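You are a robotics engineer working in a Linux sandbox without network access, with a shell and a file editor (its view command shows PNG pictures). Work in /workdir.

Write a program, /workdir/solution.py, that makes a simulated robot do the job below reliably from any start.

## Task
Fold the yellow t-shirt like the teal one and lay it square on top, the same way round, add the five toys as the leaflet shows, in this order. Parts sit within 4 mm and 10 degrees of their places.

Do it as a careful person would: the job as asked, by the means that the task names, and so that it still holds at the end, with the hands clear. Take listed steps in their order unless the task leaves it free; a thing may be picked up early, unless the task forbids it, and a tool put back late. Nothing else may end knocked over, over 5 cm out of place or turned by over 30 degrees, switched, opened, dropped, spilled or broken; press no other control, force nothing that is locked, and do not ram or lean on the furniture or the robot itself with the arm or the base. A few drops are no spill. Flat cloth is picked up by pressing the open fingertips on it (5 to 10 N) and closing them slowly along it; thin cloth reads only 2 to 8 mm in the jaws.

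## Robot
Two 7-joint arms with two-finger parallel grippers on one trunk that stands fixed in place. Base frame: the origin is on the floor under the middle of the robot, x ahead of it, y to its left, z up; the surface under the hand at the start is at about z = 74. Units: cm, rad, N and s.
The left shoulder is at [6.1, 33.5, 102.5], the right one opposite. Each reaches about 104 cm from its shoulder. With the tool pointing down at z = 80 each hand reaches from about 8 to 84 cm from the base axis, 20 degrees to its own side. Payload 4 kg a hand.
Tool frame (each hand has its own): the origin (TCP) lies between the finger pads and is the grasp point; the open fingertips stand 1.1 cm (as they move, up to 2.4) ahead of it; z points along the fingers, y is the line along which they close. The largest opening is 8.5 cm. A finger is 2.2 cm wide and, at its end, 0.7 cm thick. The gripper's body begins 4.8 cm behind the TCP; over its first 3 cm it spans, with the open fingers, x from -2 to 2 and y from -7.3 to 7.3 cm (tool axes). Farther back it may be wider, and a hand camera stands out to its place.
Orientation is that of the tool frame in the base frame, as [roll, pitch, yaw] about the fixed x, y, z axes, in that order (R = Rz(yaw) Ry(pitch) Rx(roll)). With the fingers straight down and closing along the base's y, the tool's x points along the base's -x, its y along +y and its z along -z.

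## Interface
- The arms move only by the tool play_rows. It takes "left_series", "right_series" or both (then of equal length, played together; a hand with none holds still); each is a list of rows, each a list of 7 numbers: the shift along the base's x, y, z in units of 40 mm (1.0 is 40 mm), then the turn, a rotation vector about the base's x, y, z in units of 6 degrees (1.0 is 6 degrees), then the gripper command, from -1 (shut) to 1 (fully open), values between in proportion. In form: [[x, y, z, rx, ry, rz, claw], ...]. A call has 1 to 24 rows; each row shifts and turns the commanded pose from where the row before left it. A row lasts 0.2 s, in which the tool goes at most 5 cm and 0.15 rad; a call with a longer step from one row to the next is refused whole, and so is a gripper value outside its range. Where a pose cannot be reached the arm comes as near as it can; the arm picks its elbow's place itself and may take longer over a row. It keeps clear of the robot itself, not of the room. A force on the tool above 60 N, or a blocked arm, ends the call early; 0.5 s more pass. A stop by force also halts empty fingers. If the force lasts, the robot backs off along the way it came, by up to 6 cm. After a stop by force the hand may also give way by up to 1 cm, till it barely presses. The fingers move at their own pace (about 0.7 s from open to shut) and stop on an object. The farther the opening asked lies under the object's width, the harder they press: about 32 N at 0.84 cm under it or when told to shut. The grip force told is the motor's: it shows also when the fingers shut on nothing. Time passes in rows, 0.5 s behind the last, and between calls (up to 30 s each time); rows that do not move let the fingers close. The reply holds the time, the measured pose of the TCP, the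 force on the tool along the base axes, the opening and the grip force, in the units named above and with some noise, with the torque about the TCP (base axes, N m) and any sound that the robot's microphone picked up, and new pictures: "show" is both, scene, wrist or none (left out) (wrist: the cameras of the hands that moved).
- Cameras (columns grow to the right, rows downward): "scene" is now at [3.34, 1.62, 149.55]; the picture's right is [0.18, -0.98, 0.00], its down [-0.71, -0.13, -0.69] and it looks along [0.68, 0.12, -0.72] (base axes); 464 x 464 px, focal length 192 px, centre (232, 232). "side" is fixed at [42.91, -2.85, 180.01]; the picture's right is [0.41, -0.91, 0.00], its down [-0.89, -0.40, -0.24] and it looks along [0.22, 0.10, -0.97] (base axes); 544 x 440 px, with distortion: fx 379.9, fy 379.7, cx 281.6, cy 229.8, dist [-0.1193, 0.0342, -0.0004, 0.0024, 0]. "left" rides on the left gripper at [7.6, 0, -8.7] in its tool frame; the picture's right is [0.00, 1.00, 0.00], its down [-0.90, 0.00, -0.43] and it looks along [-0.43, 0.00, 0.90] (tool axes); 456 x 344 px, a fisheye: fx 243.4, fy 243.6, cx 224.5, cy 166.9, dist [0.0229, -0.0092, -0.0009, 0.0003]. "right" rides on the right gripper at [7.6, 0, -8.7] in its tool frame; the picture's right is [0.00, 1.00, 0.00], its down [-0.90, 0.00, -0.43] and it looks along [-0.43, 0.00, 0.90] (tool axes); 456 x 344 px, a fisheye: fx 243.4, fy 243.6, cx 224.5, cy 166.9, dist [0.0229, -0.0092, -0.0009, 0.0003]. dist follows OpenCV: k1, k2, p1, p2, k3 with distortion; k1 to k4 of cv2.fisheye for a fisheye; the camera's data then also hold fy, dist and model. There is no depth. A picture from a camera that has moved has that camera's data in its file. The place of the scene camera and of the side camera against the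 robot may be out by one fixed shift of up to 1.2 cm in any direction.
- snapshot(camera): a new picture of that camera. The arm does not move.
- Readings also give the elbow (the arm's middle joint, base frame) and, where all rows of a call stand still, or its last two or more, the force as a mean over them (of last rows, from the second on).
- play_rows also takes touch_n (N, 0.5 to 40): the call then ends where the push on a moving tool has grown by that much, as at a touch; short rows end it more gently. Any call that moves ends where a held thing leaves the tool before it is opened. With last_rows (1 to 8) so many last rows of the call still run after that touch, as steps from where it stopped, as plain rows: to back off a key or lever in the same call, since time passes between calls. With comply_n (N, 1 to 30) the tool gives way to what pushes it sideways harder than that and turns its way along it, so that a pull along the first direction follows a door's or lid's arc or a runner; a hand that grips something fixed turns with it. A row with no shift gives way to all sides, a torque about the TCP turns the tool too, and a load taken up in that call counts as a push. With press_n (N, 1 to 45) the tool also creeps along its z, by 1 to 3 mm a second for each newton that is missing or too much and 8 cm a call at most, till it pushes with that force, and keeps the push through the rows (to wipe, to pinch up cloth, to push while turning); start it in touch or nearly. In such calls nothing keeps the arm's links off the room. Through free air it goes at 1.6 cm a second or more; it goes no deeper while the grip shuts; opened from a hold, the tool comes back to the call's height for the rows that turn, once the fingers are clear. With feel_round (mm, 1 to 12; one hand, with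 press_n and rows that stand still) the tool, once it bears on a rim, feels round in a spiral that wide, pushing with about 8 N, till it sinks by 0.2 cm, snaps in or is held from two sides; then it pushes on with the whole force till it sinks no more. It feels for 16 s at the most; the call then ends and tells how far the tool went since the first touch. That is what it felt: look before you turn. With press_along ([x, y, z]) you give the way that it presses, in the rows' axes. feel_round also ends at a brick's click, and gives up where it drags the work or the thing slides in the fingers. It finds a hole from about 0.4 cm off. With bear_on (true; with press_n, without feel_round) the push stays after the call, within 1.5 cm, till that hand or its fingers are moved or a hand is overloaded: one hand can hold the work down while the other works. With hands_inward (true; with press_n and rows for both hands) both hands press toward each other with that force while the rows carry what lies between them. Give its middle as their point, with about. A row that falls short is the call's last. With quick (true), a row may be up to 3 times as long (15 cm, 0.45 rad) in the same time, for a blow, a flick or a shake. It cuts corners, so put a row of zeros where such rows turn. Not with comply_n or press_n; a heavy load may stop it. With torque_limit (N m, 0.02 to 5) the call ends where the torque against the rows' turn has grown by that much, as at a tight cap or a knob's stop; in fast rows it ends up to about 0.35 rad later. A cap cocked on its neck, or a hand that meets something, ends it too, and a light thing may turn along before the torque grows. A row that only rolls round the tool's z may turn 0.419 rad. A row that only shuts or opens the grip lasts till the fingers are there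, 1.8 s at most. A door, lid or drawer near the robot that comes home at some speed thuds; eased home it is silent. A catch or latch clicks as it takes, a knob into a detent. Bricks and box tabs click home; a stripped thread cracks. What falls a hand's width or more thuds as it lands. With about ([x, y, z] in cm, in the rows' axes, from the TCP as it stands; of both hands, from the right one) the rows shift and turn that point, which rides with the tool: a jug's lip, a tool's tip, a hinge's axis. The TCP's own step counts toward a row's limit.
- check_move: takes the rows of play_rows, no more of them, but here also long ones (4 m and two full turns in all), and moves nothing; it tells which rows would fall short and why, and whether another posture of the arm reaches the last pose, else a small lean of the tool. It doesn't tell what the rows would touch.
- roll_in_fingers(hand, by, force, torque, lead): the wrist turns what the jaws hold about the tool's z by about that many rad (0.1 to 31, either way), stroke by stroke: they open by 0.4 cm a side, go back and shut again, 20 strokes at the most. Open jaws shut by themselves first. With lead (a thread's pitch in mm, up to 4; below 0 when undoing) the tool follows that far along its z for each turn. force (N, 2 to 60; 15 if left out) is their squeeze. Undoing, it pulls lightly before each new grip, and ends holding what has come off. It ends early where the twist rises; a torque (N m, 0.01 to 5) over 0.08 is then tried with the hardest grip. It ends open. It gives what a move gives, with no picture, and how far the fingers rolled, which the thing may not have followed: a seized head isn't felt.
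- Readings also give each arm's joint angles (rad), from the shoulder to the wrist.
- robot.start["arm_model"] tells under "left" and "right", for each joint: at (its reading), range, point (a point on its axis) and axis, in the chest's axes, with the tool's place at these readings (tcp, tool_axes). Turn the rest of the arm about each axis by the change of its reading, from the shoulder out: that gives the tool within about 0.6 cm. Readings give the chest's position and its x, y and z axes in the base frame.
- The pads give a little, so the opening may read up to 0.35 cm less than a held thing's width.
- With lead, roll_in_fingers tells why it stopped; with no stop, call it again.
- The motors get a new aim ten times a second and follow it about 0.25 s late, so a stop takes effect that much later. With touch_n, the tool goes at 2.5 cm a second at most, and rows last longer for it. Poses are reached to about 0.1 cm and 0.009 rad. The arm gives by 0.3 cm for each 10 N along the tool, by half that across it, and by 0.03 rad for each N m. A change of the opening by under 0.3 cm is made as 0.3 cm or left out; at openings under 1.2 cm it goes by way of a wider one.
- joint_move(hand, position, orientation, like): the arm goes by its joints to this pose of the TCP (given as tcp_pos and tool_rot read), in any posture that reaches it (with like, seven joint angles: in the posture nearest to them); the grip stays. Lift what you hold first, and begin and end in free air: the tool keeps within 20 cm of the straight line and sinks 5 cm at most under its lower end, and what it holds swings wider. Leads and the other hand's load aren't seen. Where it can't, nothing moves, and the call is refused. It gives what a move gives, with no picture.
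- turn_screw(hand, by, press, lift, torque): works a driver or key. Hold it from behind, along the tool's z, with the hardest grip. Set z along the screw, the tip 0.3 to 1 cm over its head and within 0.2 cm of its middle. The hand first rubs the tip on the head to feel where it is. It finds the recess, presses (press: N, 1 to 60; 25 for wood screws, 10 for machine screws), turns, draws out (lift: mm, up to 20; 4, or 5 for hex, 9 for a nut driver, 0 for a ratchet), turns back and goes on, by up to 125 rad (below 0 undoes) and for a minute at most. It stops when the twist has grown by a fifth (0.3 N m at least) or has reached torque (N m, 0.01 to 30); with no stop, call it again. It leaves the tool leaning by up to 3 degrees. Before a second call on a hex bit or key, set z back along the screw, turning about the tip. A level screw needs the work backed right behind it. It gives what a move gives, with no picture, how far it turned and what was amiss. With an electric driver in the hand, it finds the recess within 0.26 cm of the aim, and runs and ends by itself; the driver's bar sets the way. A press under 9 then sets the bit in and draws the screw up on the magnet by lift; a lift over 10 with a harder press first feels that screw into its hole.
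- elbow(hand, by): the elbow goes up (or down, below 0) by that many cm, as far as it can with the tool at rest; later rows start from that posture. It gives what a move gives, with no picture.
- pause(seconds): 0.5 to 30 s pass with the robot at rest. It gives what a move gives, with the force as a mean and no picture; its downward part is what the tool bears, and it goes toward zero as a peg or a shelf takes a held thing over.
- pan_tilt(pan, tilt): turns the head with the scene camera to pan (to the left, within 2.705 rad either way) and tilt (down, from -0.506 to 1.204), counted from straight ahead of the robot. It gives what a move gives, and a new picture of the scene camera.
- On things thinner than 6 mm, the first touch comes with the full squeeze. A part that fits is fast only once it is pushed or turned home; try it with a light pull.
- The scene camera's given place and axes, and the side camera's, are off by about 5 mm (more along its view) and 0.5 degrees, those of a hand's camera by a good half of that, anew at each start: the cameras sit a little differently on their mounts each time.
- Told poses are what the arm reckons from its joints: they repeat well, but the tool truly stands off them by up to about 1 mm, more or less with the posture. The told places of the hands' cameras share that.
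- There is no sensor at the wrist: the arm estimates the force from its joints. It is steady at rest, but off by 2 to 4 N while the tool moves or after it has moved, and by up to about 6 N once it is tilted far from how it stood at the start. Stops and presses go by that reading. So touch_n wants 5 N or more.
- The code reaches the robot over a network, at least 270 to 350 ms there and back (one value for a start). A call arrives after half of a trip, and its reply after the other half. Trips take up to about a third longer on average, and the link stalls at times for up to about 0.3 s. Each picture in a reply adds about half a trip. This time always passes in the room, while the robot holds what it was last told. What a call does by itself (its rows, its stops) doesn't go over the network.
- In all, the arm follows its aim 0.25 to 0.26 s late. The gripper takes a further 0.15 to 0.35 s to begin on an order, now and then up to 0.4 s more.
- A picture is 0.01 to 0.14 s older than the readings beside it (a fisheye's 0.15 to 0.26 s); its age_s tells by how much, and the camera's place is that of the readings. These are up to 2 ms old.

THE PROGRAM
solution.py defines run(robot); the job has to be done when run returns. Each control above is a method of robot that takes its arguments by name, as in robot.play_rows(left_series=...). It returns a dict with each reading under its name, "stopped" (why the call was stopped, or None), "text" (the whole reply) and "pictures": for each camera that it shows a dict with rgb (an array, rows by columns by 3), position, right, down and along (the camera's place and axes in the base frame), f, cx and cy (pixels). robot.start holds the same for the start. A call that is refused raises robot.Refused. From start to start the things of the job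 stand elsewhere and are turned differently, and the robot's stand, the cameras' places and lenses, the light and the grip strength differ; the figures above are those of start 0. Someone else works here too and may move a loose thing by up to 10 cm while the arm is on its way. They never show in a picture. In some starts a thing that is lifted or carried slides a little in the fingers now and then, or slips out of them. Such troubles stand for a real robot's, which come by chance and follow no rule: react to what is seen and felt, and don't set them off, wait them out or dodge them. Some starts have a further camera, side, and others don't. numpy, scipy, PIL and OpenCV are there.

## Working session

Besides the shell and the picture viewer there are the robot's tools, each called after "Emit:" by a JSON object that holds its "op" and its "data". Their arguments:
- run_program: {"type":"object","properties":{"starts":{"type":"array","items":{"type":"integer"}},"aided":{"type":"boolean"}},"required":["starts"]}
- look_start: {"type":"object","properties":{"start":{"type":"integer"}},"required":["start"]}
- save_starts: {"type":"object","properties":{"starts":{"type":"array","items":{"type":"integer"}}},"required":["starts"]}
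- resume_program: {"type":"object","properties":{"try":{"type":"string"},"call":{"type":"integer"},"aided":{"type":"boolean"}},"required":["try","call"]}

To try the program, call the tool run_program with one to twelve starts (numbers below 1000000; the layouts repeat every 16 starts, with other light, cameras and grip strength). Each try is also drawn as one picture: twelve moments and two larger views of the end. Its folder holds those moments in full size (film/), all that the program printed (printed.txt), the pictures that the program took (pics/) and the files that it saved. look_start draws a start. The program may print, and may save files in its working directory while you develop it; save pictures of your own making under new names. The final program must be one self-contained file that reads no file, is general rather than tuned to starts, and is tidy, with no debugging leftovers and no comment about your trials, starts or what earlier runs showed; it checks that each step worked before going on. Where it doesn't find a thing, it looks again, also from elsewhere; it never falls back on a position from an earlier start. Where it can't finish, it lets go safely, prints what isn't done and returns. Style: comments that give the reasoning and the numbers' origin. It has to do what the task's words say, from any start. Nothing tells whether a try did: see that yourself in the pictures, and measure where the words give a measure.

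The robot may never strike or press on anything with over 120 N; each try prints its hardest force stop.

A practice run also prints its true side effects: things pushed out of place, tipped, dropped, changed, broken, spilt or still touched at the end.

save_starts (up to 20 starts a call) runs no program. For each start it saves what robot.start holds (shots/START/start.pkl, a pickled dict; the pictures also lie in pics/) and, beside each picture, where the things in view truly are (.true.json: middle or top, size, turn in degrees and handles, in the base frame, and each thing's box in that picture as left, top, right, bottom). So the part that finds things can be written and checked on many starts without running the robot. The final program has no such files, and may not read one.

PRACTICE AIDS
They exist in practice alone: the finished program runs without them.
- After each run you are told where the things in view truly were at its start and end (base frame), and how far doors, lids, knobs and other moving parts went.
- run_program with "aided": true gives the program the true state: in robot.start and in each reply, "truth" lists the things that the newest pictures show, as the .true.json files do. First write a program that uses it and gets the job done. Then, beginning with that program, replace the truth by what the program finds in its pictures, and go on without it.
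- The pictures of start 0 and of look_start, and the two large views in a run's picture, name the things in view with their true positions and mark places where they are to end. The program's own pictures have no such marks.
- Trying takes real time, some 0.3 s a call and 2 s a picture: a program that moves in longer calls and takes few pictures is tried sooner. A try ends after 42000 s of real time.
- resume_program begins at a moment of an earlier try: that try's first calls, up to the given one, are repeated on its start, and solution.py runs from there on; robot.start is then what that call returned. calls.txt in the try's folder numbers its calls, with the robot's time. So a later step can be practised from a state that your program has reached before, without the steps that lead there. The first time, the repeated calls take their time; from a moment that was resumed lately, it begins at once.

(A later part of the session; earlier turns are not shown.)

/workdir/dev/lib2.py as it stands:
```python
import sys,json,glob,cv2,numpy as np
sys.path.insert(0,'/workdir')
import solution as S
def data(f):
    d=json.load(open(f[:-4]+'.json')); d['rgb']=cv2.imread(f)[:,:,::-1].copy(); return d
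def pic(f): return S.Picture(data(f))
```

```bash
cd /workdir; cat dev/src/e_toys.py
```

```text
# ---------------------------------------------------------------- the toys

LEAN = 15           # lets the hand camera see the toy between the fingers
STEEPEST = 84       # with more lean, the hand that holds a toy upright would be on the table
ABOVE = 15.0        # with the TCP this high, the fingertips pass 2 over the tallest toy
# A toy that falls far tips over and may roll off the table. So its foot is carried just over the table up to a
# place beside the tray, and only from there on 1.2 over the tray's wall.
LOW, HIGH = 1.0, TRAY_HEIGHT + 1.2
BESIDE_TRAY = list(product(range(-14, 17, 3), (-7, -12, -18)))
# Boxes in the block's frame: table, tray, shirts, and the strip behind the tray where the leaflet stands.
FIXTURES = np.array([[(-99, -99, -9), (99, 99, 0)], [(-14.6, -3.6, 0), (14.6, 28, TRAY_HEIGHT)],
                     [(-12, 5, 0), (12, 26, SHIRTS_TOP)], [(22, -19, 0), (50, 35, 27)]])
Leg = namedtuple('Leg', 'cost start end')


def hand_points(gap):
    """Corners of the fingers, their links, the gripper's body and the camera, in the tool frame."""
    side = gap / 2
    profile = [(1.1, side + 0.7, 2.2), (1.1, side + 1.1, 0.4), (1.1, side + 1.4, -1), (1.4, side + 2.8, -3),
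               (2, 7, -5), (2, 3.5, -5), (2, 0, -5), (2, 7, -8), (4, 2, -8.5),
               (4.5, 3, -12), (4.5, 0, -12), (4.5, 3, -20), (4.5, 0, -20)]
    signs = np.array(list(product((-1, 1), repeat=3)))
    return np.vstack([(np.array(profile)[:, None] * signs[1::2]).reshape(-1, 3), CAMERA + 2 * signs])


def at_height(goal, z):
    return goal._replace(at=np.append(goal.at[:2], z))


def over(goal, height=ABOVE):
    return at_height(goal, max(goal.at[2], TABLE + height))


def lean_for(held):
    """The tool's lean at which a held toy is upright."""
    return np.degrees(np.arctan2(held.axis[0], -held.axis[2]))


def grasps(toy, pose):
    """Goals that grip the toy, from above its top if it stands, else from its side, each with a small cost."""
    if pose.axis[2] > 0.7:
        # Near the top, so that a toy that slips down to the table comes clear of the fingers and is not dragged
        # against the light tray. The fingertips, 2.5 lower, must also end over the tray's wall.
        at = pose.foot + max(toy.height - 1.5, 5.9) * pose.axis
        tilt = Rotation.align_vectors([pose.axis], [UP])[0].as_matrix()
        return [(Goal(at, tilt @ tool(heading, LEAN), toy.width + 2.2), abs(heading) / 600) for heading in range(-120, 121, 15)]
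    # Leaning towards the toy's foot, the hand still comes from above once the toy is upright. Any other grasp only
    # serves to lay the toy in a better place, and so counts as much as touching something.
    slants = (0, 65), (0, 78), (180, -50), (180, -65), (0, 90), (0, 115), (180, -90), (180, -115)
    options = []
    for along, roll, (heading, lean), play in product((toy.height - 1.5, 5, 2.5), (0, -20, 20), slants, (2.6, 1.4)):
        if along > 3 or abs(lean) > STEEPEST:
            turn = upright_to(pose.axis) @ turned('z', roll) @ tool(heading, lean)
            at = pose.foot + along * pose.axis - turn[:, 2] * (2.9 - toy.width / 2)     # fingertips 0.5 over the table
            cost = (abs(roll) + abs(lean) - along - 10 * play) / 100 + (abs(lean) > STEEPEST)
            options.append((Goal(at, turn, toy.width + play), cost))
    return options


class Packer:
    """Seats the toys with the right hand. A held toy's pose is given in the tool frame."""

    def __init__(self, arms, pile):
        self.arms = arms
        arms.point = TCP
        self.camera = CAMERA
        self.block = Frame(pile(*BLOCK_FROM_PILE), pile.yaw)
        self.poses, self.loose, self.blocked = {}, list(TOYS), []

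    # ---- moving

    def here(self):
        return Goal(self.arms.at('right'), self.arms.turn('right'))

    def go(self, *goals, step=2.5):
        return self.arms.attempt(*({'right': goal} for goal in goals), step=step)

    def can(self, *goals):
        return self.arms.can(*({'right': goal} for goal in goals))

    def travel(self, goal):
        """Straight up out of the toys, then across to the goal or to a place over it."""
        if not self.go(over(self.here()), over(goal), step=3.5):
            log('  travel by joints', [l for l in self.arms.now['text'].split('\n') if 'row' in l])  # DEV
            # A joint is at its end. On a way by the joints the tool may sink by 5 cm.
            self.go(over(self.here(), ABOVE + 7))
            self.arms.swing('right', over(goal, ABOVE + 7))
            self.arms.move({'right': over(goal)})

    def lower(self, z):
        """Goes down to this height or till it touches, and tells how far it stayed over it."""
        self.arms.attempt({'right': at_height(self.here(), z)}, step=0.5, touch_n=6)
        return self.here().at[2] - z

    def reach(self, goal):
        """Goes to the goal from above. False if something was in the way, which later plans then bear in mind."""
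        self.travel(goal)
        if self.lower(goal.at[2]) < 0.6:
            return True
        info(self.arms, '  BLOCKED')  # DEV
        self.blocked.append(goal)
        return False

    def set_gap(self, gap):
        self.arms.attempt({'right': Goal(gap=gap)}, {'right': Goal(), 'rows': 2})

    # ---- looking

    def picture(self, tag):  # DEV
    #FINAL def picture(self):
        """The camera's told place strays by up to 3 mm against the tool, so it is reckoned from the tool at rest."""
        self.arms.now = self.arms.robot.pause(seconds=0.5)
        picture = self.arms.picture('right', tag)  # DEV
        #FINAL picture = self.arms.picture('right')
        picture.position = self.here().at + self.here().turn @ self.camera
        return picture

    def look(self, target, distance, heading, lean):
        self.travel(self.arms.viewpoint('right', target, distance, self.block.yaw + heading, lean))
        return self.picture('look')

    def look_round(self):
        """Two pictures of the toys from opposite sides, and one from straight over the block."""
        return [self.look(self.block(0, -15, 3), 30, 65, 35), self.look(self.block(0, -4, 3), 30, -80, 35),
                self.look(self.block(-2, 0, 3), 26, 0, 25)]

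    def calibrate(self):
        """The camera sits some mm off its place on the hand, more than a hole allows; the empty holes show how much."""
        for _ in range(TRIES):
            pictures = self.look_round()
            self.block = find_block(pictures[-1], self.block)
            blocks, contrasts = zip(*(fit_holes(picture, find_block(picture, self.block), TOYS, 4) for picture in pictures))
            error = camera_error(pictures, blocks)
            places = np.array([block.origin - picture.axes @ error for block, picture in zip(blocks, pictures)])
            log('calibrate', error, np.array(contrasts), places.ravel(), [round(b.yaw, 2) for b in blocks]); truth('gift tray')  # DEV
            if min(contrasts) > 0.25 and np.ptp(places, axis=0).max() < 0.4:
                self.camera = self.camera - self.here().turn.T @ pictures[-1].axes @ error
                self.block = Frame(places[-1], blocks[-1].yaw)
                return
        raise Failed('the holes in the block are not to be seen')

    def survey(self):
        """Looks where the block and all the toys are now."""
        pictures = self.look_round()
        # The next toy's hole is left out, since it may have been filled. Under three holes do not tell the turn well.
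        for start in (self.block, find_block(pictures[-1], self.block)):
            block, contrast = fit_holes(pictures[-1], start, self.loose[1:] or self.loose, 3 if len(self.loose) > 3 else 2)
            log('block', block.origin, block.yaw, float(contrast))  # DEV
            if contrast > 0.35:
                self.block = block
                break
        self.loose = [toy for toy in TOYS if not is_seated(toy, self.block, pictures)]
        self.poses = {toy: Sighting(toy, pictures).search(self.block) if toy in self.loose
                      else Pose(self.block(toy.hole, 0, HOLE_FLOOR), UP) for toy in TOYS}
        # A toy that fell may have rolled off to the side, behind the tray or towards the robot.
        for u, v in ((-10, -28), (10, -28), (8, -8), (0, 15), (-12, -12)):
            if not self.loose or self.poses[self.loose[0]] is not None:
                break
            pictures = pictures[-1:] + [self.look(self.block(u, v), 40, 0, 25)]
            self.poses[self.loose[0]] = Sighting(self.loose[0], pictures).search(self.block)
        for toy in self.loose: p = self.poses[toy]; log('  pose', toy.name, *(() if p is None else (toy.middle(p), p.axis, Sighting(toy, pictures).likeness(p)))); truth(toy.name.replace('chalk', 'sidewalk chalk'))  # DEV

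    def look_closely(self, toy):
        """The toy's exact pose, or None if it is no longer there."""
        pose = self.poses[toy]
        if pose.axis[2] == 1:
            self.travel(self.grasp(toy))
            sighting = Sighting(toy, [self.picture('hover')])
            pose = sighting.fit(pose, np.eye(3)[:2])
        else:
            sighting = Sighting(toy, [self.look(toy.middle(pose) + [1, side, 0], 24, 0, 25) for side in (-6, 6)])
            pose = sighting.fit_freely(pose)
        log('  close', toy.name, toy.middle(pose), pose.axis, sighting.likeness(pose)); truth(toy.name.replace('chalk', 'sidewalk chalk'))  # DEV
        return pose if sighting.likeness(pose) > 0.3 else None

    def edges(self, toy, held):
        """The edges that the hand camera sees on the held toy, as a unit vector. Light and shade hardly change them."""
        picture, hand = self.picture('held'), self.here()
        outline = picture.project(hand.at + toy.rings(held, [0, toy.height]) @ hand.turn.T)
        slopes = np.gradient(cv2.GaussianBlur(np.log(picture.rgb + 0.05), (0, 0), 1.5), axis=(0, 1))
        return unit((np.array(slopes) * hull_mask(outline, picture.rgb.shape[:2])[..., None]).ravel())

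    # ---- planning

    def nearness(self, toy, points, margin):
        """The sum over all things but the toy of how far, squared, the points come nearer to them than the margin."""
        local = self.block.local(points)[:, None]
        gaps = list(np.maximum(FIXTURES[:, 0] - local, local - FIXTURES[:, 1]).max(axis=2).min(axis=0))
        gaps += [other.distance(pose, points).min() for other, pose in self.poses.items() if other != toy and pose is not None]
        return np.sum(np.clip(margin - np.array(gaps), 0, 3) ** 2)

    def crowding(self, toy, goal, carried=()):
        """0 where the hand and what it carries keep 1 cm from everything; a touch counts 1, as does a goal found blocked."""
        alike = sum(np.linalg.norm(goal.at - old.at) < 1.5 and np.vdot(goal.turn, old.turn) > 2.8 for old in self.blocked)
        return alike + self.nearness(toy, goal.at + np.vstack([hand_points(goal.gap or toy.width), *carried]) @ goal.turn.T, 1)

    def grasp(self, toy):
        """The roomiest grasp in reach."""
        for goal, _ in sorted(grasps(toy, self.poses[toy]), key=lambda option: self.crowding(toy, option[0]) + option[1]):
            if wrist_distance('right', goal.at, goal.turn, TCP) < WRIST_REACH + 2 and self.can(over(goal), goal):
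                return goal
        raise Failed(f'the {toy.name} is out of reach')

    def upright_at(self, held, foot, heading=0):
        """The goal at which the held toy stands upright with its foot there."""
        turn = tool(self.block.yaw + heading, lean_for(held))
        return Goal(foot - turn @ held.foot, turn)

    def lying_at(self, toy, held, under, heading):
        """The goal at which the held toy lies with its middle over that place and its top towards the heading."""
        axis = turned('z', self.block.yaw + heading)[:, 0]
        turn = upright_to(axis) @ tool(0 if held.axis[0] > 0 else 180, lean_for(held))
        return Goal(under + toy.width / 2 * UP - turn @ toy.middle(held), turn)

    def lowest_leg(self, toy, carried, start, end):
        """The level leg between the places over two goals that costs least in crowding, height and length."""
        spin = Rotation.from_matrix(end.turn @ start.turn.T).as_rotvec()
        length = np.linalg.norm(end.at - start.at)
        parts = np.linspace(0, 1, 3 + int(length / 2.5 + 3 * np.linalg.norm(spin)))
        turns = Rotation.from_rotvec(np.outer(parts, spin)).as_matrix() @ start.turn
        legs = []
        for rise in (0, 4, 7, 11):
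            a, b = (at_height(goal, max(start.at[2], end.at[2]) + rise) for goal in (start, end))
            worst = max(self.crowding(toy, Goal(a.at + (b.at - a.at) * f, turn), carried) for f, turn in zip(parts, turns))
            legs.append(Leg(worst + 0.03 * rise + 0.002 * length, a, b))
            if worst < 0.1:
                break
        return min(legs, key=lambda leg: leg.cost)

    # ---- handling

    def holds(self, toy):
        # Empty jaws go on to the opening asked, 0.5 under the toy's width; the pads give by 0.2 at most here.
        return toy.width - 0.35 < self.arms.opening('right') < toy.width + 0.3

    def pick(self, toy):
        """Grips the toy and returns its pose in the hand, or None."""
        self.poses[toy] = pose = self.look_closely(toy)
        if pose is None:
            return None
        grasp = self.grasp(toy)
        log('  grasp', grasp.at, np.degrees(Rotation.from_matrix(grasp.turn).as_euler('xyz')), float(self.crowding(toy, grasp)))  # DEV
        lying = pose.axis[2] == 0
        if lying and self.crowding(toy, grasp) > 1.5 or not self.reach(grasp):
            if lying:
                self.shove(toy)
            return None
        self.set_gap(toy.width - 0.5)       # about 20 N; the toys are thin plastic, card and chalk
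        info(self.arms, '  grip')  # DEV
        hand = self.here()
        held = Pose((pose.foot - hand.at) @ hand.turn * [1, 0, 1], unit(pose.axis @ hand.turn * [1, 0, 1]))   # the pads centre it
        return held if self.holds(toy) else None

    def shove(self, toy):
        """Makes room for the fingers beside a lying toy: shut, they push it along its axis till an end lies free."""
        pose, ways = self.poses[toy], []
        for onward, length in product((pose.axis, -pose.axis), range(4, 23, 3)):
            later = pose._replace(foot=pose.foot + length * onward)
            if (self.block.local(toy.middle(later))[:2] < (-17, -26)).any():      # the table's edges are just beyond
                continue
            course = np.linspace(toy.middle(pose), toy.middle(later) + toy.height / 2 * onward, 12)
            outlook = min(self.crowding(toy, goal) + cost for goal, cost in grasps(toy, later))
            outlook += self.nearness(toy, course, toy.width / 2) + 0.03 * length
            for aside, heading in product((0, -0.6, 0.6), range(-120, 121, 30)):
                # The fingertips come down 1 clear of the toy's end and stay 0.8 over the table.
                tips = toy.middle(pose) - (toy.height / 2 + 2.2) * onward + aside * np.cross(UP, onward)
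                turn = tool(heading, LEAN)
                start = np.append(tips[:2], TABLE + 0.8) - 2.4 * turn[:, 2]
                way = [Goal(at, turn, 0.1) for at in np.linspace(start, start + (length + 1.2) * onward, 2 + length // 3)]
                ways.append((outlook + max(self.crowding(toy, goal) for goal in way), way[0], way[-1]))
        for _, start, end in sorted(ways, key=lambda way: way[0])[:40]:
            if self.can(over(self.here()), over(start), start, end, over(end)):
                log('  shove', float(_), start.at, end.at, np.degrees(Rotation.from_matrix(end.turn).as_euler('xyz')))  # DEV
                if self.reach(start):
                    self.arms.attempt({'right': end}, step=0.5, touch_n=8)
                self.go(over(self.here()))
                return

    def insert(self, toy, held):
        """Carries the toy to its hole and lowers it in; if that does not work, it stands it beside the tray."""
        edges, opening = self.edges(toy, held), self.arms.opening('right')

        def unmoved():
            """A toy at rest in the fingers keeps the opening, and its edges match by 0.75 or more; 2 mm halve that."""
            log('  match', float(self.edges(toy, held) @ edges), self.arms.opening('right') - opening); truth(toy.name.replace('chalk', 'sidewalk chalk'))  # DEV
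            return abs(self.arms.opening('right') - opening) < 0.1 and self.edges(toy, held) @ edges > 0.5

        carried = toy.rings(held, [0, 3, 6])[:, ::3]
        start = self.here()._replace(at=self.here().at + LOW * UP)
        hole = self.upright_at(held, self.block(toy.hole, 0, HIGH))
        if sabotage(self, toy, held, hole): return  # DEV
        ways = []
        for spot in [self.block.local(self.poses[toy].foot)[:2], *BESIDE_TRAY]:
            beside = self.upright_at(held, self.block(*spot, LOW))
            first, last = self.lowest_leg(toy, carried, start, beside), self.lowest_leg(toy, carried, beside, hole)
            # A short last leg also keeps the toy from passing over other holes, into which it might slip.
            ways.append((first.cost + 3 * (last.cost + self.crowding(toy, beside, carried)), first, beside, last))
        _, first, beside, last = min(ways, key=lambda way: way[0])
        log('  way', float(_), first.start.at, first.end.at, last.start.at, last.end.at)  # DEV
        if self.go(first.start, first.end, last.start) and unmoved() and self.go(last.end):
            self.picture('above'); truth(toy.name.replace('chalk', 'sidewalk chalk'))  # DEV
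            if self.seat(toy, at_height(hole, hole.at[2] - HIGH + HOLE_FLOOR), unmoved):
                return
            # It may have slid down to the fingertips, and must clear the wall even then.
            self.go(*(over(goal, hole.at[2] + 3 - TABLE) for goal in (last.end, last.start)))
        if self.holds(toy):
            self.lower(beside.at[2] - LOW - 0.5)
            info(self.arms, '  set down')  # DEV

    def seat(self, toy, goal, unmoved):
        """Lowers the toy into its hole. True once it is in, or has left the fingers."""
        # A hole takes the toy from 0.3 off. Rubbing it round the rim would tilt it and drag the tray, so it is
        # lifted and tried again a little aside.
        for aside in (np.zeros(3), *0.35 * CIRCLE[[9, 27, 3, 21, 15, 33]]):
            if aside.any():
                z = self.here().at[2] + 0.8
                self.go(at_height(self.here(), z), at_height(goal._replace(at=goal.at + aside), z), step=0.5)
            short = self.lower(goal.at[2] - 0.2)
            info(self.arms, f'  in {short:.2f}')  # DEV
            if short < 1.4 or not self.holds(toy):      # the rim is 2.5 over the hole's floor
                return True
            if not unmoved():
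                break
        return False

    def stand(self, toy, held):
        """Stands a fallen toy on a free spot beside the tray or, if the grasp does not allow that, lays it there."""
        carried = toy.rings(held, [0, 3, 6])[:, ::3]
        start = self.here()._replace(at=self.here().at + 4 * UP)

        def cost(end):
            spin = Rotation.from_matrix(end.turn @ start.turn.T).magnitude()
            length = np.linalg.norm(end.at - start.at)
            return self.crowding(toy, end._replace(gap=toy.width + 2.2), carried) + 0.005 * length + 0.05 * spin

        spots = [self.block(u, v, LOW) for u, v in BESIDE_TRAY if u > -10 and v < -10]
        if abs(lean_for(held)) < STEEPEST:
            ends = [self.upright_at(held, spot, heading) for spot, heading in product(spots, range(-180, 180, 30))]
        else:       # with its top towards the robot, from where the hand can best lean over it
            ends = [self.lying_at(toy, held, spot, heading) for spot, heading in product(spots, range(105, 256, 25))]
        ends = [end for end in ends if WRIST_NEAREST + 3 < wrist_distance('right', end.at, end.turn, TCP) < WRIST_REACH - 3]
        for end in sorted((end for end in ends if cost(end) < 1), key=cost):
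            leg = self.lowest_leg(toy, carried, start, end)
            if self.can(leg.start, leg.end, end, over(end)):
                log('  stand', float(cost(end)), float(leg.cost), leg.start.at, leg.end.at, end.at, np.degrees(Rotation.from_matrix(end.turn).as_euler('xyz')))  # DEV
                # With the hand on its side the force reading drifts, so only the last cm goes by touch.
                if self.go(leg.start, leg.end, end):
                    self.lower(end.at[2] - LOW - 1)
                info(self.arms, '  stood')  # DEV
                return
        self.blocked.append(self.here())        # the wrist cannot turn from this grasp; the next round takes another

    def run(self):
        """Each round looks afresh, so it makes no difference whether a toy was moved, slipped or fell."""
        self.calibrate()
        for _ in range(4 * len(TOYS)):
            self.survey()
            if not self.loose:
                return
            toy = self.loose[0]
            if self.poses[toy] is None:
                raise Failed(f'the {toy.name} is not to be found')
            held = self.pick(toy)
            if held is not None:
                (self.insert if self.poses[toy].axis[2] == 1 else self.stand)(toy, held)
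            self.set_gap(max(self.arms.gap['right'], toy.width + 1.4))
        raise Failed(f'the {toy.name} would not go into its hole')
```

```bash
cd /workdir; ls -d */ | tr '\n' ' ' | cut -c1-600; echo; ls -d tries/03* 2>/dev/null | tr '\n' ' '; ls dev | tr '\n' ' '; cat /tmp/v30.py; cat dev/stage2.py
```

```text
__pycache__/ dev/ pics/ runs/ shots/ start0/ view/ 

base.py base2.py build.py cam.py colstat.py e1.py e2.py e3.py e4.py e5.py eq.py frep.sh jr.py lib.py lib2.py lint.py mk20.py mk21.py mock.py mock2.py mont.py old_c_fold_013.py old_c_fold_018.py old_e_toys_015.py old_e_toys_019.py pin.sh pk.py rep.py shear.py sol.py sol_019.py sol_030.py sol_after020.py src src_before029 stage.py stage2.py t_cal.py t_cloth.py t_col.py t_find.py t_hand.py t_holes.py t_neck.py tl.sh toyrep.sh tuckdiff.py x_20.py x_21.py x_29.py x_dry.py x_fold.py x_ids.py x_r1.py x_r2.py x_toys.py x_var.py import sys; sys.path.insert(0,'/workdir/dev')
from stage2 import *
def ortho(p,bench,tag):
    plan=S.Plan(bench,(-6,50),(-8,34),0.7,0.125)
    im=np.uint8(np.clip(plan.of(p,p.rgb)/np.percentile(p.rgb,97)*235,0,255))[::-1,::-1,::-1].copy()
    for u in range(0,50,5): cv2.putText(im,str(u),(2,int((50-u)*8)+4),0,0.4,(0,0,255))
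    for v in range(-5,34,5): cv2.putText(im,str(v),(int((34-v)*8)-6,12),0,0.4,(0,0,255))
    cv2.putText(im,tag,(40,440),0,0.5,(0,0,255),1); return im
ims=[]
for spec in sys.argv[2:]:
    run,n,k=spec.split(':'); n=int(n); d=f'/workdir/runs/{run}_start{n}'
    t=TRAYS[n%16]; pile=S.Frame((t[0]-0.1,t[1]+3.2)); bench=S.Frame((max(pile.origin[0]-17,46.5),pile.origin[1]+21.5))
    st=stages(d); lefts=[f for f in sorted(glob.glob(d+'/pics/*left.png'))]
    f=lefts[lefts.index(st['flip'])-1] if k=='laid' else st[k]
    ims.append(ortho(pic(f),bench,spec))
c=int(sys.argv[1])
while len(ims)%c: ims.append(ims[0]*0)
cv2.imwrite('/workdir/view/r1.png',np.vstack([np.hstack(ims[i:i+c]) for i in range(0,len(ims),c)]))
# stage2.py RUN stage(flip|tuck|end) COLS : top views from the pics of a final-build run
import sys,os; sys.path.insert(0,'/workdir/dev')
from lib2 import *
TRAYS={0:(65,-5.5),1:(55,-5.5),3:(55,-5.5),4:(55,-5.5),2:(60,-5.5),5:(60,-15.5),7:(60,-15.5),8:(60,-15.5),6:(60,-10.5),9:(60,-10.5),10:(55,-10.5),11:(65,-20.5),12:(50,-5.5),13:(50,-0.5),14:(50,-15.5),15:(55,-20.5)}
def stages(d):
    fs=[f for f in sorted(glob.glob(d+'/pics/*.png')) if not os.path.basename(f).startswith('000')]
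    lefts=[f for f in fs if f.endswith('left.png')]; high=[f for f in lefts if data(f)['position'][2]>108]
    after=[f for f in fs if f>lefts[-1]]
    return dict(flat=high[0],flip=high[1] if len(high)>1 else None,tuck=high[-1] if len(high)>2 else None,end=after[1] if len(after)>1 else None)
if __name__=='__main__':
    run,stage,cols=sys.argv[1],sys.argv[2],int(sys.argv[3]); ims=[]; from shear import get
    for d in sorted(glob.glob(f'/workdir/runs/{run}_*')):
        n=int(d.split('start')[1]); t=TRAYS[n%16]; pile=S.Frame((t[0]-0.1,t[1]+3.2)); f=get(d)[stage]
        if f is None: continue
        p=f; bench=S.Frame((max(pile.origin[0]-17,46.5),pile.origin[1]+21.5))
        plan=S.Plan(pile,(-16,16),(-14,14),4.8,0.07) if stage=='end' else S.Plan(bench,(-8,48),(-8,30),0.8,0.11)
        im=np.uint8(np.clip(plan.of(p,p.rgb)/np.percentile(p.rgb,97)*235,0,255))[::-1,::-1,::-1].copy()
        if stage=='end':
            c=lambda u,v:(int((14-v)/0.07),int((16-u)/0.07)); cv2.rectangle(im,c(11.45,9.45),c(-11.45,-9.45),(255,255,255),1); cv2.line(im,c(16,0),c(12,0),(255,255,255),1)
        cv2.putText(im,str(n),(4,18),0,0.6,(0,0,255),2); ims.append(im)
    while len(ims)%cols: ims.append(ims[0]*0)
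    cv2.imwrite(f'/workdir/view/{stage}.png',np.vstack([np.hstack(ims[i:i+cols]) for i in range(0,len(ims),cols)]))
```

```bash
cd /workdir; ls -d runs/03* | tr '\n' ' '; echo; for n in 260 268 269; do echo == $n; tail -n 8 runs/030_start$n/calls.txt | cut -c1-260; cat runs/030_start$n/printed.txt | cut -c1-300; done; cat runs/031*/printed.txt | cut -c1-600 | head -40; cat dev/x_r2.py
```

```text
runs/030_start256 runs/030_start257 runs/030_start258 runs/030_start259 runs/030_start260 runs/030_start261 runs/030_start263 runs/030_start264 runs/030_start266 runs/030_start267 runs/030_start268 runs/030_start269 runs/031_start260 
== 260
21 59.3 s play_rows
22 62.7 s play_rows
23 66.0 s play_rows
24 66.3 s snapshot
25 66.8 s check_move
26 70.2 s play_rows
27 73.8 s play_rows
28 77.8 s play_rows
Not done: the yellow shirt is not folded onto the teal one, and no toy is in (a move fell short (out of reach)).
== 268
34 75.5 s play_rows
35 77.0 s play_rows
36 85.1 s play_rows
37 86.7 s play_rows
38 91.2 s play_rows
39 96.3 s play_rows
40 99.9 s play_rows
41 102.3 s play_rows
Not done: the yellow shirt is not folded onto the teal one, and no toy is in (a move fell short (out of reach)).
== 269
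22 65.1 s play_rows
23 68.0 s play_rows
24 68.4 s snapshot
25 68.9 s check_move
26 69.3 s check_move
27 72.2 s play_rows
28 75.3 s play_rows
29 79.6 s play_rows
Not done: the yellow shirt is not folded onto the teal one, and no toy is in (a move fell short (out of reach)).
def run(robot):
    arms = Arms(robot); bench = Frame((46.5, 19.2))
    joints(arms.now, {'left_series': [], 'right_series': []})
    real = arms.move; moves = []
    def move(*legs, **o):
        moves.append(legs); real(*legs, **o)
    arms.move = move
    def stop(*a): raise Failed('hover reached')
    globals()['has_moved'] = stop
    try: tuck(arms, bench)
    except Failed as e:
        log('FAILED', e); log(arms.now['text']); joints(arms.now, {'left_series': [], 'right_series': []})
        legs = moves[-1]
        log('again', arms.attempt(*legs), [l for l in arms.now['text'].split('\n') if 'row' in l])
        for hand, by in (('left', 10), ('left', -20), ('right', 10), ('right', -20)):
            arms.now = robot.elbow(hand=hand, by=by); log(hand, by, arms.now['text'].split('\n')[:2], arms.now[hand + '_elbow'])
            log('again', arms.attempt(*legs), [l for l in arms.now['text'].split('\n') if 'row' in l]); joints(arms.now, {'left_series': [], 'right_series': []})
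```

```bash
cd /workdir; cat dev/x_dry.py; cat dev/x_r1.py; cat dev/x_fold.py; cat dev/shear.py; cat dev/build.py
```

```text
class Outline:
    def __init__(s, picture, frame, u, v, h):
        s.front_up = True; s.neck = np.array([40.8, 7.2]); s.v = np.array([-5., 30]); s.u = np.array([-5., 50]); s.near = np.array([-.3, -.3]); s.left = np.array([16., 16]); s.right = np.array([-1.5, -1.5])
    def side(s, e, a, b): return np.poly1d([1e-6, e[0]])
_n = [0]
def pinch(arms, places, gap, thickness, seen):
    above = lambda h: {hand: Goal(goal.at + h * UP, goal.turn, gap) for hand, goal in places.items()}
    for hand in HANDS: arms.move({hand: above(10)[hand]})
    arms.move(above(1.3)); _n[0] += 1
    if _n[0] == 2:
        log('ROWS', arms.now['t'])
        if V.get('old'):
            for i in range(3): arms.move({h: Goal(arms.at(h) + [0, -2, 1.4]) for h in HANDS})
        else:
            for i in range(2): arms.move({h: Goal(arms.at(h) + [0, 0, 1.2]) for h in HANDS})
    return True
def run(robot):
    arms = Arms(robot); k = layout(robot); V.update({1: dict(old=1, x=42, heading=30, lean=50), 4: dict(old=1, x=42, heading=25, lean=50), 0: dict(roll=40, rel=5), 13: dict(roll=40, rel=5, inset=5.5, lean3=45), 11: dict(inset=5.5, lean3=45)}.get(k, {})); log(k, V)
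    try:
        pile = fold(arms); endviews(arms, pile, 'end')
    except Failed as e:
        print('FAILED', e); info(arms, 'failed'); arms.picture('scene', 'failed')
def run(robot):
    arms = Arms(robot); arms.gap = dict.fromkeys(HANDS, 0)
    L, R = arms.at('left'), arms.at('right'); bench = Frame((46.5, 19.75) if L[1] > 40 else (47.69, 3.75))
    sleeve_u, hem_u = bench.local(L)[0], bench.local(R)[0]
    end = {h: Goal(arms.at(h), arms.turn(h)) for h in HANDS}
    def both(hem_vh, sleeve_vh, du=0):
        return {'left': Goal(bench(sleeve_u + du, *sleeve_vh)), 'right': Goal(bench(hem_u + du, *hem_vh))}
    arms.picture('left', 'laid')
    mid = both((16.5, 6), (20.0, 15), 2.5)
    arms.move(mid, step=2.5); arms.picture('left', 'mid')
    arms.move(end, step=2.5)
    arms.picture('left', 'laid2')
    let_go(arms, bench.axes @ [0, 2.5, 0.5])
    look_at_bench(arms, bench, (19, 10))
IDS = {(77.9, 41.2): 0, (68.3, 42.2): 1, (70.1, 43.5): 2, (67.3, 39.9): 3, (65.6, 42.5): 4, (72.8, 36.1): 5, (72.9, 40.0): 6, (67.6, 33.2): 7, (66.7, 29.1): 8, (73.8, 36.0): 9, (65.6, 34.9): 10, (75.4, 28.4): 11, (56.4, 43.8): 12, (59.9, 46.6): 13, (58.8, 33.3): 14, (64.4, 29.7): 15}
def layout(robot):
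    TRUTH.update({t['name']: t for t in robot.start['truth']})
    c = np.array(TRUTH['yellow t-shirt']['centre'][:2]); return IDS[min(IDS, key=lambda k: np.linalg.norm(c - k))]
def run(robot):
    arms = Arms(robot); k = layout(robot); V.update(VARIANTS.get(k, {})); log(k, V)
    try:
        pile = fold(arms)
        print(check_packet(arms, pile))
        g = arms.viewpoint('right', pile(0, 0, 5), 30, lean=28)
        arms.move({'right': g._replace(at=g.at + [-6, 0, 0]), 'left': arms.viewpoint('left', pile(0, 5, 4), 30, heading=-75, lean=78)}); arms.picture('left', 'endC')
    except Failed as e:
        print('FAILED', e); info(arms, 'failed'); arms.picture('scene', 'failed'); retire(arms)
import sys,os,pickle; sys.path.insert(0,'/workdir/dev')
from stage2 import *
def get(d):
    if glob.glob(d+'/s0*.pkl'):
        f=lambda *t:next((S.Picture(pickle.load(open(g[-1],'rb'))['pic']) for x in t if (g:=sorted(glob.glob(f'{d}/s0*_{x}_*.pkl')))),None)
        if glob.glob(d+'/s0*_bench_*.pkl'):
            b=sorted(glob.glob(d+'/s0*_bench_*.pkl')); L=lambda x:S.Picture(pickle.load(open(x,'rb'))['pic'])
            e=sorted(glob.glob(d+'/s0*_end_*.pkl')); return dict(flip=L(b[1]),tuck=L(b[-1]),end=L(e[int(os.environ.get('END',0))]) if e else None)
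        return dict(flip=f('flip'),tuck=f('tuck'),end=f('end'))
    return {k:(pic(v) if v else None) for k,v in stages(d).items()}
def cactus(p,frame,ur,vr,h):
    plan=S.Plan(frame,ur,vr,h,0.1); y=S.largest_patch(plan.of(p,p.colour('yellow'))>0.5); g=S.largest_patch(y&(plan.of(p,p.colour('green'))>0.5))
    q=frame.local(plan.points[g])[:,:2]; c=q.mean(0); lo,hi=np.percentile(q[:,0],[0.5,99.5])
    a=q[q[:,0]<lo+2].mean(0); b=q[q[:,0]>hi-1.2].mean(0); return c,np.degrees(np.arctan2(b[1]-a[1],b[0]-a[0]))
def slope(v,e,v0,v1):
    k=(v>v0)&(v<v1); return -np.degrees(np.arctan(np.polyfit(v[k],e[k],1)[0]))
def measure(d):
    n=int(d.split('start')[1]); t=TRAYS[n%16]; pile=S.Frame((t[0]-0.1,t[1]+3.2)); P=get(d)
    if P['end'] is None or P['tuck'] is None: return None
    bench=S.Frame((max(pile.origin[0]-17,46.5),pile.origin[1]+21.5)); r={}
    s=S.Outline(P['flip'],bench,(-10,52),(-10,42),0.7); R=s.side(s.right,s.neck[0]-38,s.neck[0]-4); r['f_right']=s.neck[1]-R(s.neck[0]-5); r['f_yaw']=np.degrees(R[1]); r['f_hem']=slope(s.v,s.near,R(2)+2,R(2)+15)
    s=S.Outline(P['tuck'],bench,(-10,52),(-12,36),0.9); nu,nv=s.neck
    L,R=(s.side(e,nu-33,nu-5) for e in (s.left,s.right)); M=(L+R)/2; yaw=np.degrees(M[1])
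    r.update(yaw=yaw,off=nv-M(nu),wid=(L-R)(nu-21),taper=(L-R)(nu-5)-(L-R)(nu-37),hem=slope(s.v,s.near,R(0)+1.5,L(0)-1.5)-yaw)
    tips=[(s.far[k].max(),s.v[k][s.far[k].argmax()]) for k in (abs(s.v-nv-5.5)<1.2,abs(s.v-nv+5.5)<1.2)]
    r['tips']=-np.degrees((tips[0][0]-tips[1][0])/11)-yaw
    c,a=cactus(P['tuck'],bench,(10,45),(-12,36),0.9); r['cac']=a-yaw; r['coff']=c[1]-M(c[0]); r['len']=nu-np.interp(M(0),s.v,s.near)
    s=S.Outline(P['end'],pile,(-20,20),(-18,18),4.8); c,a=cactus(P['end'],pile,(-14,14),(-14,14),5.5)
    L,R=(s.side(e,-9,7) for e in (s.left,s.right))
    r.update(Ecac=a,Eneck=s.neck[1],Eneck_u=s.neck[0],EL=np.degrees(L[1]),ER=np.degrees(R[1]),Enear=slope(s.v,s.near,-6,6),Emid=(L+R)(-9)/2,Ewn=(L-R)(-9),Ewf=(L-R)(7),Eu=np.median(s.near))
    r['Erel']=s.neck[1]-(s.left.max()+s.right.min())/2
    return r
if __name__=='__main__':
    rows=[]
    for run in sys.argv[1:]:
        for d in sorted(glob.glob(f'/workdir/runs/{run}_*')):
            try: r=measure(d)
            except Exception as e: print(d,e); continue
            if r is None: continue
            if not rows: print(' '*8+' '.join(f'{k[:6]:>6}' for k in r))
            rows.append(r); print(run,f"{d.split('start')[1]:>4}"[:4],' '.join(f'{v:6.1f}' for v in r.values()))
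    K=list(rows[0]); A=np.array([[r[k] for k in K] for r in rows]); print('mean    ',' '.join(f'{v:6.1f}' for v in A.mean(0))); print('sd      ',' '.join(f'{v:6.1f}' for v in A.std(0)))
    for e in ('Ecac','Eneck','Erel'): print(f'{e:8}',' '.join(f'{v:6.2f}' for v in np.corrcoef(A.T)[K.index(e)]))
    pickle.dump(rows,open('/tmp/rows.pkl','wb'))
import sys, glob, re
# build.py final|dev out [extra files]
mode, out = sys.argv[1], sys.argv[2]
text = ''.join(open(f).read() for f in sorted(glob.glob('/workdir/dev/src/*.py')) + sys.argv[3:])
lines = []
for l in text.split('\n'):
    if mode == 'final':
        if l.endswith('# DEV'): continue
        l = l.replace('#FINAL ', '')
        l = re.sub(r"(\.picture\([^,()]+), f?'[^']*'\)", r'\1)', l)
        l = re.sub(r"self\.picture\('[a-z]*'\)", 'self.picture()', l)
    elif '#FINAL' in l: continue
    lines.append(l)
open(out, 'w').write('\n'.join(lines))
```

```bash
cd /workdir; cat runs/030_start268/calls.txt | tr '\n' ';'; echo; cat runs/031_start260/log.txt | cut -c1-400; cat runs/031_start260/joints.txt | cut -c1-300; find runs/030_start268 -maxdepth 1 | head -20
```

```text
1 8.3 s joint_move;2 17.2 s joint_move;3 19.6 s joint_move;4 20.8 s play_rows;5 21.1 s snapshot;6 23.9 s play_rows;7 25.7 s play_rows;8 26.1 s snapshot;9 29.2 s play_rows;10 31.8 s play_rows;11 33.2 s play_rows;12 33.5 s snapshot;13 33.9 s snapshot;14 35.4 s play_rows;15 36.8 s play_rows;16 40.5 s play_rows;17 42.1 s play_rows;18 46.3 s play_rows;19 51.4 s play_rows;20 51.7 s snapshot;21 53.9 s play_rows;22 55.8 s play_rows;23 58.8 s play_rows;24 62.2 s play_rows;25 65.0 s play_rows;26 65.3 s snapshot;27 65.9 s check_move;28 66.2 s check_move;29 68.9 s play_rows;30 72.1 s play_rows;31 73.3 s play_rows;32 73.6 s snapshot;33 74.1 s snapshot;34 75.5 s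 play_rows;35 77.0 s play_rows;36 85.1 s play_rows;37 86.7 s play_rows;38 91.2 s play_rows;39 96.3 s play_rows;40 99.9 s play_rows;41 102.3 s play_rows;
flipped True [40.   7.6] 0.2 0.43 [ 0.53 -1.14]
heading 15 slack 2.7 shift 0.75
FAILED hover reached
t: 76.4
left_tcp_pos: [84.5, 35.67, 80.63]
left_tool_rot: [-3.14, -0.345, 0.002]
left_ft_force: [0.7, 0.7, -0.2]
left_moment: [-0.14, 0.06, -0.04]
left_opening: 3.95
left_grip_force: 0.2
left_joint angles: [-0.122, 1.162, -0.265, 0.749, 0.286, 0.909, -0.082]
left_elbow: [44.19, 38.3, 119.41]
right_tcp_pos: [48.64, 35.82, 80.48]
right_tool_rot: [3.136, -0.84, 0.262]
right_ft_force: [-1.7, -0.6, 1.2]
right_moment: [-0.14, -0.04, -0.21]
right_opening: 4.76
right_grip_force: 0.1
right_joint angles: [1.663, 1.518, 1.44, 0.939, -0.944, 0.784, -0.702]
right_elbow: [3.17, 9.0, 104.11]
left joints allow a turn about the tool's z of: [3.316, -3.316]
right joints allow a turn about the tool's z of: [2.443, -4.538]
chest position: [-0.0, -0.01, 102.48]
chest axes: [[1.0, 0.0, 0.0001], [0.0, 1.0, 0.0], [-0.0001, 0.0, 1.0]]
head pan, tilt: [0.185, 0.929]
again True []
left 10 ['t: 79.9', 'left_tcp_pos: [84.33, 35.71, 80.62]'] [44.22, 35.91, 120.0]
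again True []
left -20 ['t: 86.2', 'left_tcp_pos: [84.41, 35.63, 80.58]'] [45.6, 47.08, 101.59]
again True []
right 10 ['t: 90.3', 'left_tcp_pos: [84.42, 35.74, 80.71]'] [8.38, 7.5, 113.7]
again True []
right -20 ['t: 95.1', 'left_tcp_pos: [84.41, 35.73, 80.6]'] [3.18, 8.89, 99.2]
again True []
66.0 0 l [62.6, 29.5, 104.9] [-0.16, 0.35, -0.34, 1.54, 0.22, 0.84, -0.24] [20.0, 36.0, 142.0] [0.5, 0.4, -0.6] r [48.2, 2.4, 96.4] [-0.37, 0.71, -1.11, 2.03, 0.44, 0.06, 0.4] [31.0, -44.0, 135.0] [-2.3, -0.9, 1.1] 
67.1 1 r [48.2, 2.1, 96.4] [-0.39, 0.72, -1.12, 2.03, 0.44, 0.07, 0.4] [31.0, -44.0, 135.0] [-2.0, -1.0, -0.3] 
68.0 1 l [62.7, 29.2, 104.9] [-0.14, 0.36, -0.33, 1.52, 0.24, 0.87, -0.26] [20.0, 36.0, 142.0] [0.4, 0.3, -0.4] 
71.4 9 l [84.4, 35.6, 86.7] [-0.12, 1.09, -0.27, 0.71, 0.25, 1.01, -0.05] [43.0, 38.0, 122.0] [0.1, -0.3, 0.2] 
75.2 10 r [48.7, 34.6, 86.8] [1.7, 1.4, 1.43, 1.05, -0.97, 0.77, -0.52] [2.0, 8.0, 109.0] [-3.5, -0.6, -0.7] 
76.4 2 l [84.5, 35.7, 80.6] [-0.12, 1.16, -0.26, 0.75, 0.29, 0.91, -0.08] [44.0, 38.0, 119.0] [0.7, 0.7, -0.2] r [48.6, 35.8, 80.5] [1.66, 1.52, 1.44, 0.94, -0.94, 0.78, -0.7] [3.0, 9.0, 104.0] [-1.7, -0.6, 1.2] 
76.4 0 l [84.5, 35.7, 80.6] [-0.12, 1.16, -0.26, 0.75, 0.29, 0.91, -0.08] [44.0, 38.0, 119.0] [0.7, 0.7, -0.2] r [48.6, 35.8, 80.5] [1.66, 1.52, 1.44, 0.94, -0.94, 0.78, -0.7] [3.0, 9.0, 104.0] [-1.7, -0.6, 1.2] 
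78.2 1 l [84.4, 35.8, 80.6] [-0.12, 1.16, -0.26, 0.75, 0.29, 0.91, -0.08] [44.0, 38.0, 120.0] [0.5, 0.6, -1.2] r [48.7, 35.9, 80.4] [1.66, 1.51, 1.43, 0.95, -0.95, 0.77, -0.68] [3.0, 9.0, 104.0] [-1.1, -1.0, -0.1] 
81.0 1 l [84.4, 35.6, 80.6] [-0.06, 1.14, -0.06, 0.78, 0.06, 0.88, 0.01] [44.0, 36.0, 120.0] [0.3, 1.5, -0.6] r [48.7, 35.9, 80.5] [1.66, 1.51, 1.43, 0.95, -0.95, 0.77, -0.69] [3.0, 9.0, 104.0] [-1.2, -0.9, -1.0] 
81.0 0 l [84.4, 35.6, 80.6] [-0.06, 1.14, -0.06, 0.78, 0.06, 0.88, 0.01] [44.0, 36.0, 120.0] [0.3, 1.5, -0.6] r [48.7, 35.9, 80.5] [1.66, 1.51, 1.43, 0.95, -0.95, 0.77, -0.69] [3.0, 9.0, 104.0] [-1.2, -0.9, -1.0] 
87.2 1 l [84.4, 35.8, 80.7] [-0.31, 1.6, -1.97, 0.75, 2.03, 1.49, -0.39] [46.0, 47.0, 102.0] [0.6, 0.7, -1.0] r [48.7, 35.8, 80.4] [1.66, 1.52, 1.44, 0.94, -0.95, 0.78, -0.7] [3.0, 9.0, 104.0] [-1.6, 0.0, -0.7] 
87.2 0 l [84.4, 35.8, 80.7] [-0.31, 1.6, -1.97, 0.75, 2.03, 1.49, -0.39] [46.0, 47.0, 102.0] [0.6, 0.7, -1.0] r [48.7, 35.8, 80.4] [1.66, 1.52, 1.44, 0.94, -0.95, 0.78, -0.7] [3.0, 9.0, 104.0] [-1.6, 0.0, -0.7] 
91.3 1 l [84.4, 35.7, 80.6] [-0.3, 1.6, -1.97, 0.73, 2.02, 1.49, -0.38] [46.0, 47.0, 102.0] [0.6, 1.1, -0.8] r [48.7, 35.8, 80.4] [1.53, 1.29, 0.78, 0.93, 0.03, 0.62, -1.19] [8.0, 8.0, 114.0] [-1.0, 0.2, 1.6] 
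91.3 0 l [84.4, 35.7, 80.6] [-0.3, 1.6, -1.97, 0.73, 2.02, 1.49, -0.38] [46.0, 47.0, 102.0] [0.6, 1.1, -0.8] r [48.7, 35.8, 80.4] [1.53, 1.29, 0.78, 0.93, 0.03, 0.62, -1.19] [8.0, 8.0, 114.0] [-1.0, 0.2, 1.6] 
96.8 1 l [84.4, 35.7, 80.8] [-0.31, 1.6, -1.97, 0.75, 2.02, 1.48, -0.38] [46.0, 47.0, 102.0] [-0.1, 1.7, -1.9] r [48.7, 35.9, 80.5] [1.67, 1.63, 1.71, 0.95, -1.26, 0.91, -0.6] [3.0, 9.0, 99.0] [-1.9, 0.7, -1.0] 
96.8 0 l [84.4, 35.7, 80.8] [-0.31, 1.6, -1.97, 0.75, 2.02, 1.48, -0.38] [46.0, 47.0, 102.0] [-0.1, 1.7, -1.9] r [48.7, 35.9, 80.5] [1.67, 1.63, 1.71, 0.95, -1.26, 0.91, -0.6] [3.0, 9.0, 99.0] [-1.9, 0.7, -1.0] 
runs/030_start268
runs/030_start268/film
runs/030_start268/calls.txt
runs/030_start268/solution.py
runs/030_start268/printed.txt
runs/030_start268/pics
runs/030_start268/film.png
```

```bash
cd /workdir; for n in 256 257 259 261; do head -n 44 runs/030_start$n/calls.txt | awk '{d=$2-p; p=$2; if ($1>26) printf "%s:%s(%.1f) ", $1, substr($4,1,5), d} END {print ""}'; done;  for n in 268 269 260; do head -n 44 runs/030_start$n/calls.txt | awk '{d=$2-p; p=$2; if ($1>22) printf "%s:%s(%.1f) ", $1, substr($4,1,5), d} END {print ""}'; done
```

```text
27:play_(2.6) 28:play_(3.9) 29:play_(1.2) 30:snaps(0.3) 31:snaps(0.5) 32:play_(1.5) 33:play_(2.0) 34:play_(9.8) 35:play_(1.6) 36:play_(4.5) 37:play_(5.0) 38:play_(3.6) 39:play_(3.4) 40:play_(3.3) 41:snaps(0.4) 42:joint(3.3) 43:play_(2.1) 44:snaps(0.3) 
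27:play_(5.0) 28:play_(1.4) 29:snaps(0.4) 30:snaps(0.4) 31:play_(1.4) 32:play_(2.2) 33:play_(9.2) 34:play_(4.2) 35:play_(2.3) 36:play_(1.4) 37:play_(1.4) 38:play_(8.5) 39:play_(2.1) 40:play_(4.7) 41:play_(4.9) 42:play_(4.3) 43:play_(4.2) 44:play_(2.7) 
27:play_(4.5) 28:play_(2.1) 29:snaps(0.4) 30:snaps(0.4) 31:play_(1.4) 32:play_(1.5) 33:play_(6.4) 34:play_(1.6) 35:play_(5.6) 36:play_(6.3) 37:play_(4.6) 38:play_(4.3) 39:play_(2.8) 40:snaps(0.3) 41:joint(6.4) 42:play_(2.8) 43:snaps(0.3) 44:play_(4.3) 
27:play_(3.6) 28:play_(1.3) 29:snaps(0.4) 30:snaps(0.5) 31:play_(1.3) 32:play_(1.5) 33:play_(10.4) 34:play_(2.1) 35:play_(3.8) 36:play_(4.4) 37:play_(3.0) 38:play_(3.4) 39:play_(2.8) 40:snaps(0.3) 41:play_(2.9) 42:play_(1.3) 43:snaps(0.3) 44:play_(3.9) 
23:play_(3.0) 24:play_(3.4) 25:play_(2.8) 26:snaps(0.3) 27:check(0.6) 28:check(0.3) 29:play_(2.7) 30:play_(3.2) 31:play_(1.2) 32:snaps(0.3) 33:snaps(0.5) 34:play_(1.4) 35:play_(1.5) 36:play_(8.1) 37:play_(1.6) 38:play_(4.5) 39:play_(5.1) 40:play_(3.6) 41:play_(2.4) 
23:play_(2.9) 24:snaps(0.4) 25:check(0.5) 26:check(0.4) 27:play_(2.9) 28:play_(3.1) 29:play_(4.3) 
23:play_(3.3) 24:snaps(0.3) 25:check(0.5) 26:play_(3.4) 27:play_(3.6) 28:play_(4.0) 
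```

```bash
cd /workdir; python3 /tmp/v30.py 4 030:256:laid 030:258:laid 030:268:laid 030:267:laid 030:256:flip 030:258:flip 030:268:flip 030:267:flip; cat dev/mk20.py | cut -c1-220; cat dev/mk21.py | cut -c1-220
```

```text
import os
os.system('python3 /workdir/dev/build.py dev /workdir/solution.py /workdir/dev/x_ids.py /workdir/dev/x_20.py')
s=open('/workdir/solution.py').read()
def sub(a,b):
    global s; assert s.count(a)==1,a; s=s.replace(a,b)
sub("    end = both((20.3, 1.5), (26.8, 5), 20, 75)\n","    top = both((0.6, 20.7), (0.6, 27.7), 40, 80); sleeve_u += X['f1']; hem_u += X['f1']\n    end = both((20.3, 1.5), (26.8, 5), 20, 75)\n")
sub("arms.move(both((0.6, 20.7), (0.6, 27.7), 40, 80), both(","arms.move(top, both(")
sub("TAUT / 2 - 1.8 - shoulder_u","TAUT / 2 - 1.8 + X['f2'] - shoulder_u")
open('/workdir/solution.py','w').write(s)
import os
os.system('python3 /workdir/dev/build.py dev /workdir/solution.py /workdir/dev/x_ids.py /workdir/dev/x_21.py')
s=open('/workdir/solution.py').read()
def sub(a,b):
    global s; assert s.count(a)==1,a; s=s.replace(a,b)
sub("shirt.local(sleeve)[0] - 0.7, shirt.local(hem)[0]","shirt.local(sleeve)[0] - 0.7, shirt.local(hem)[0] + X['A']")
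sub("""            heading = strip.yaw + INWARD[hand]
            goal = Goal(strip(0, v), tool(heading, least_lean(hand, strip(0, v), heading, STRIP_LEAN)))""",
"""            heading, at = strip.yaw + INWARD[hand] + X['C'], strip(-v * np.radians(X['C']), v)
            goal = Goal(at, tool(heading, least_lean(hand, at, heading, STRIP_LEAN)))""")
open('/workdir/solution.py','w').write(s)
```

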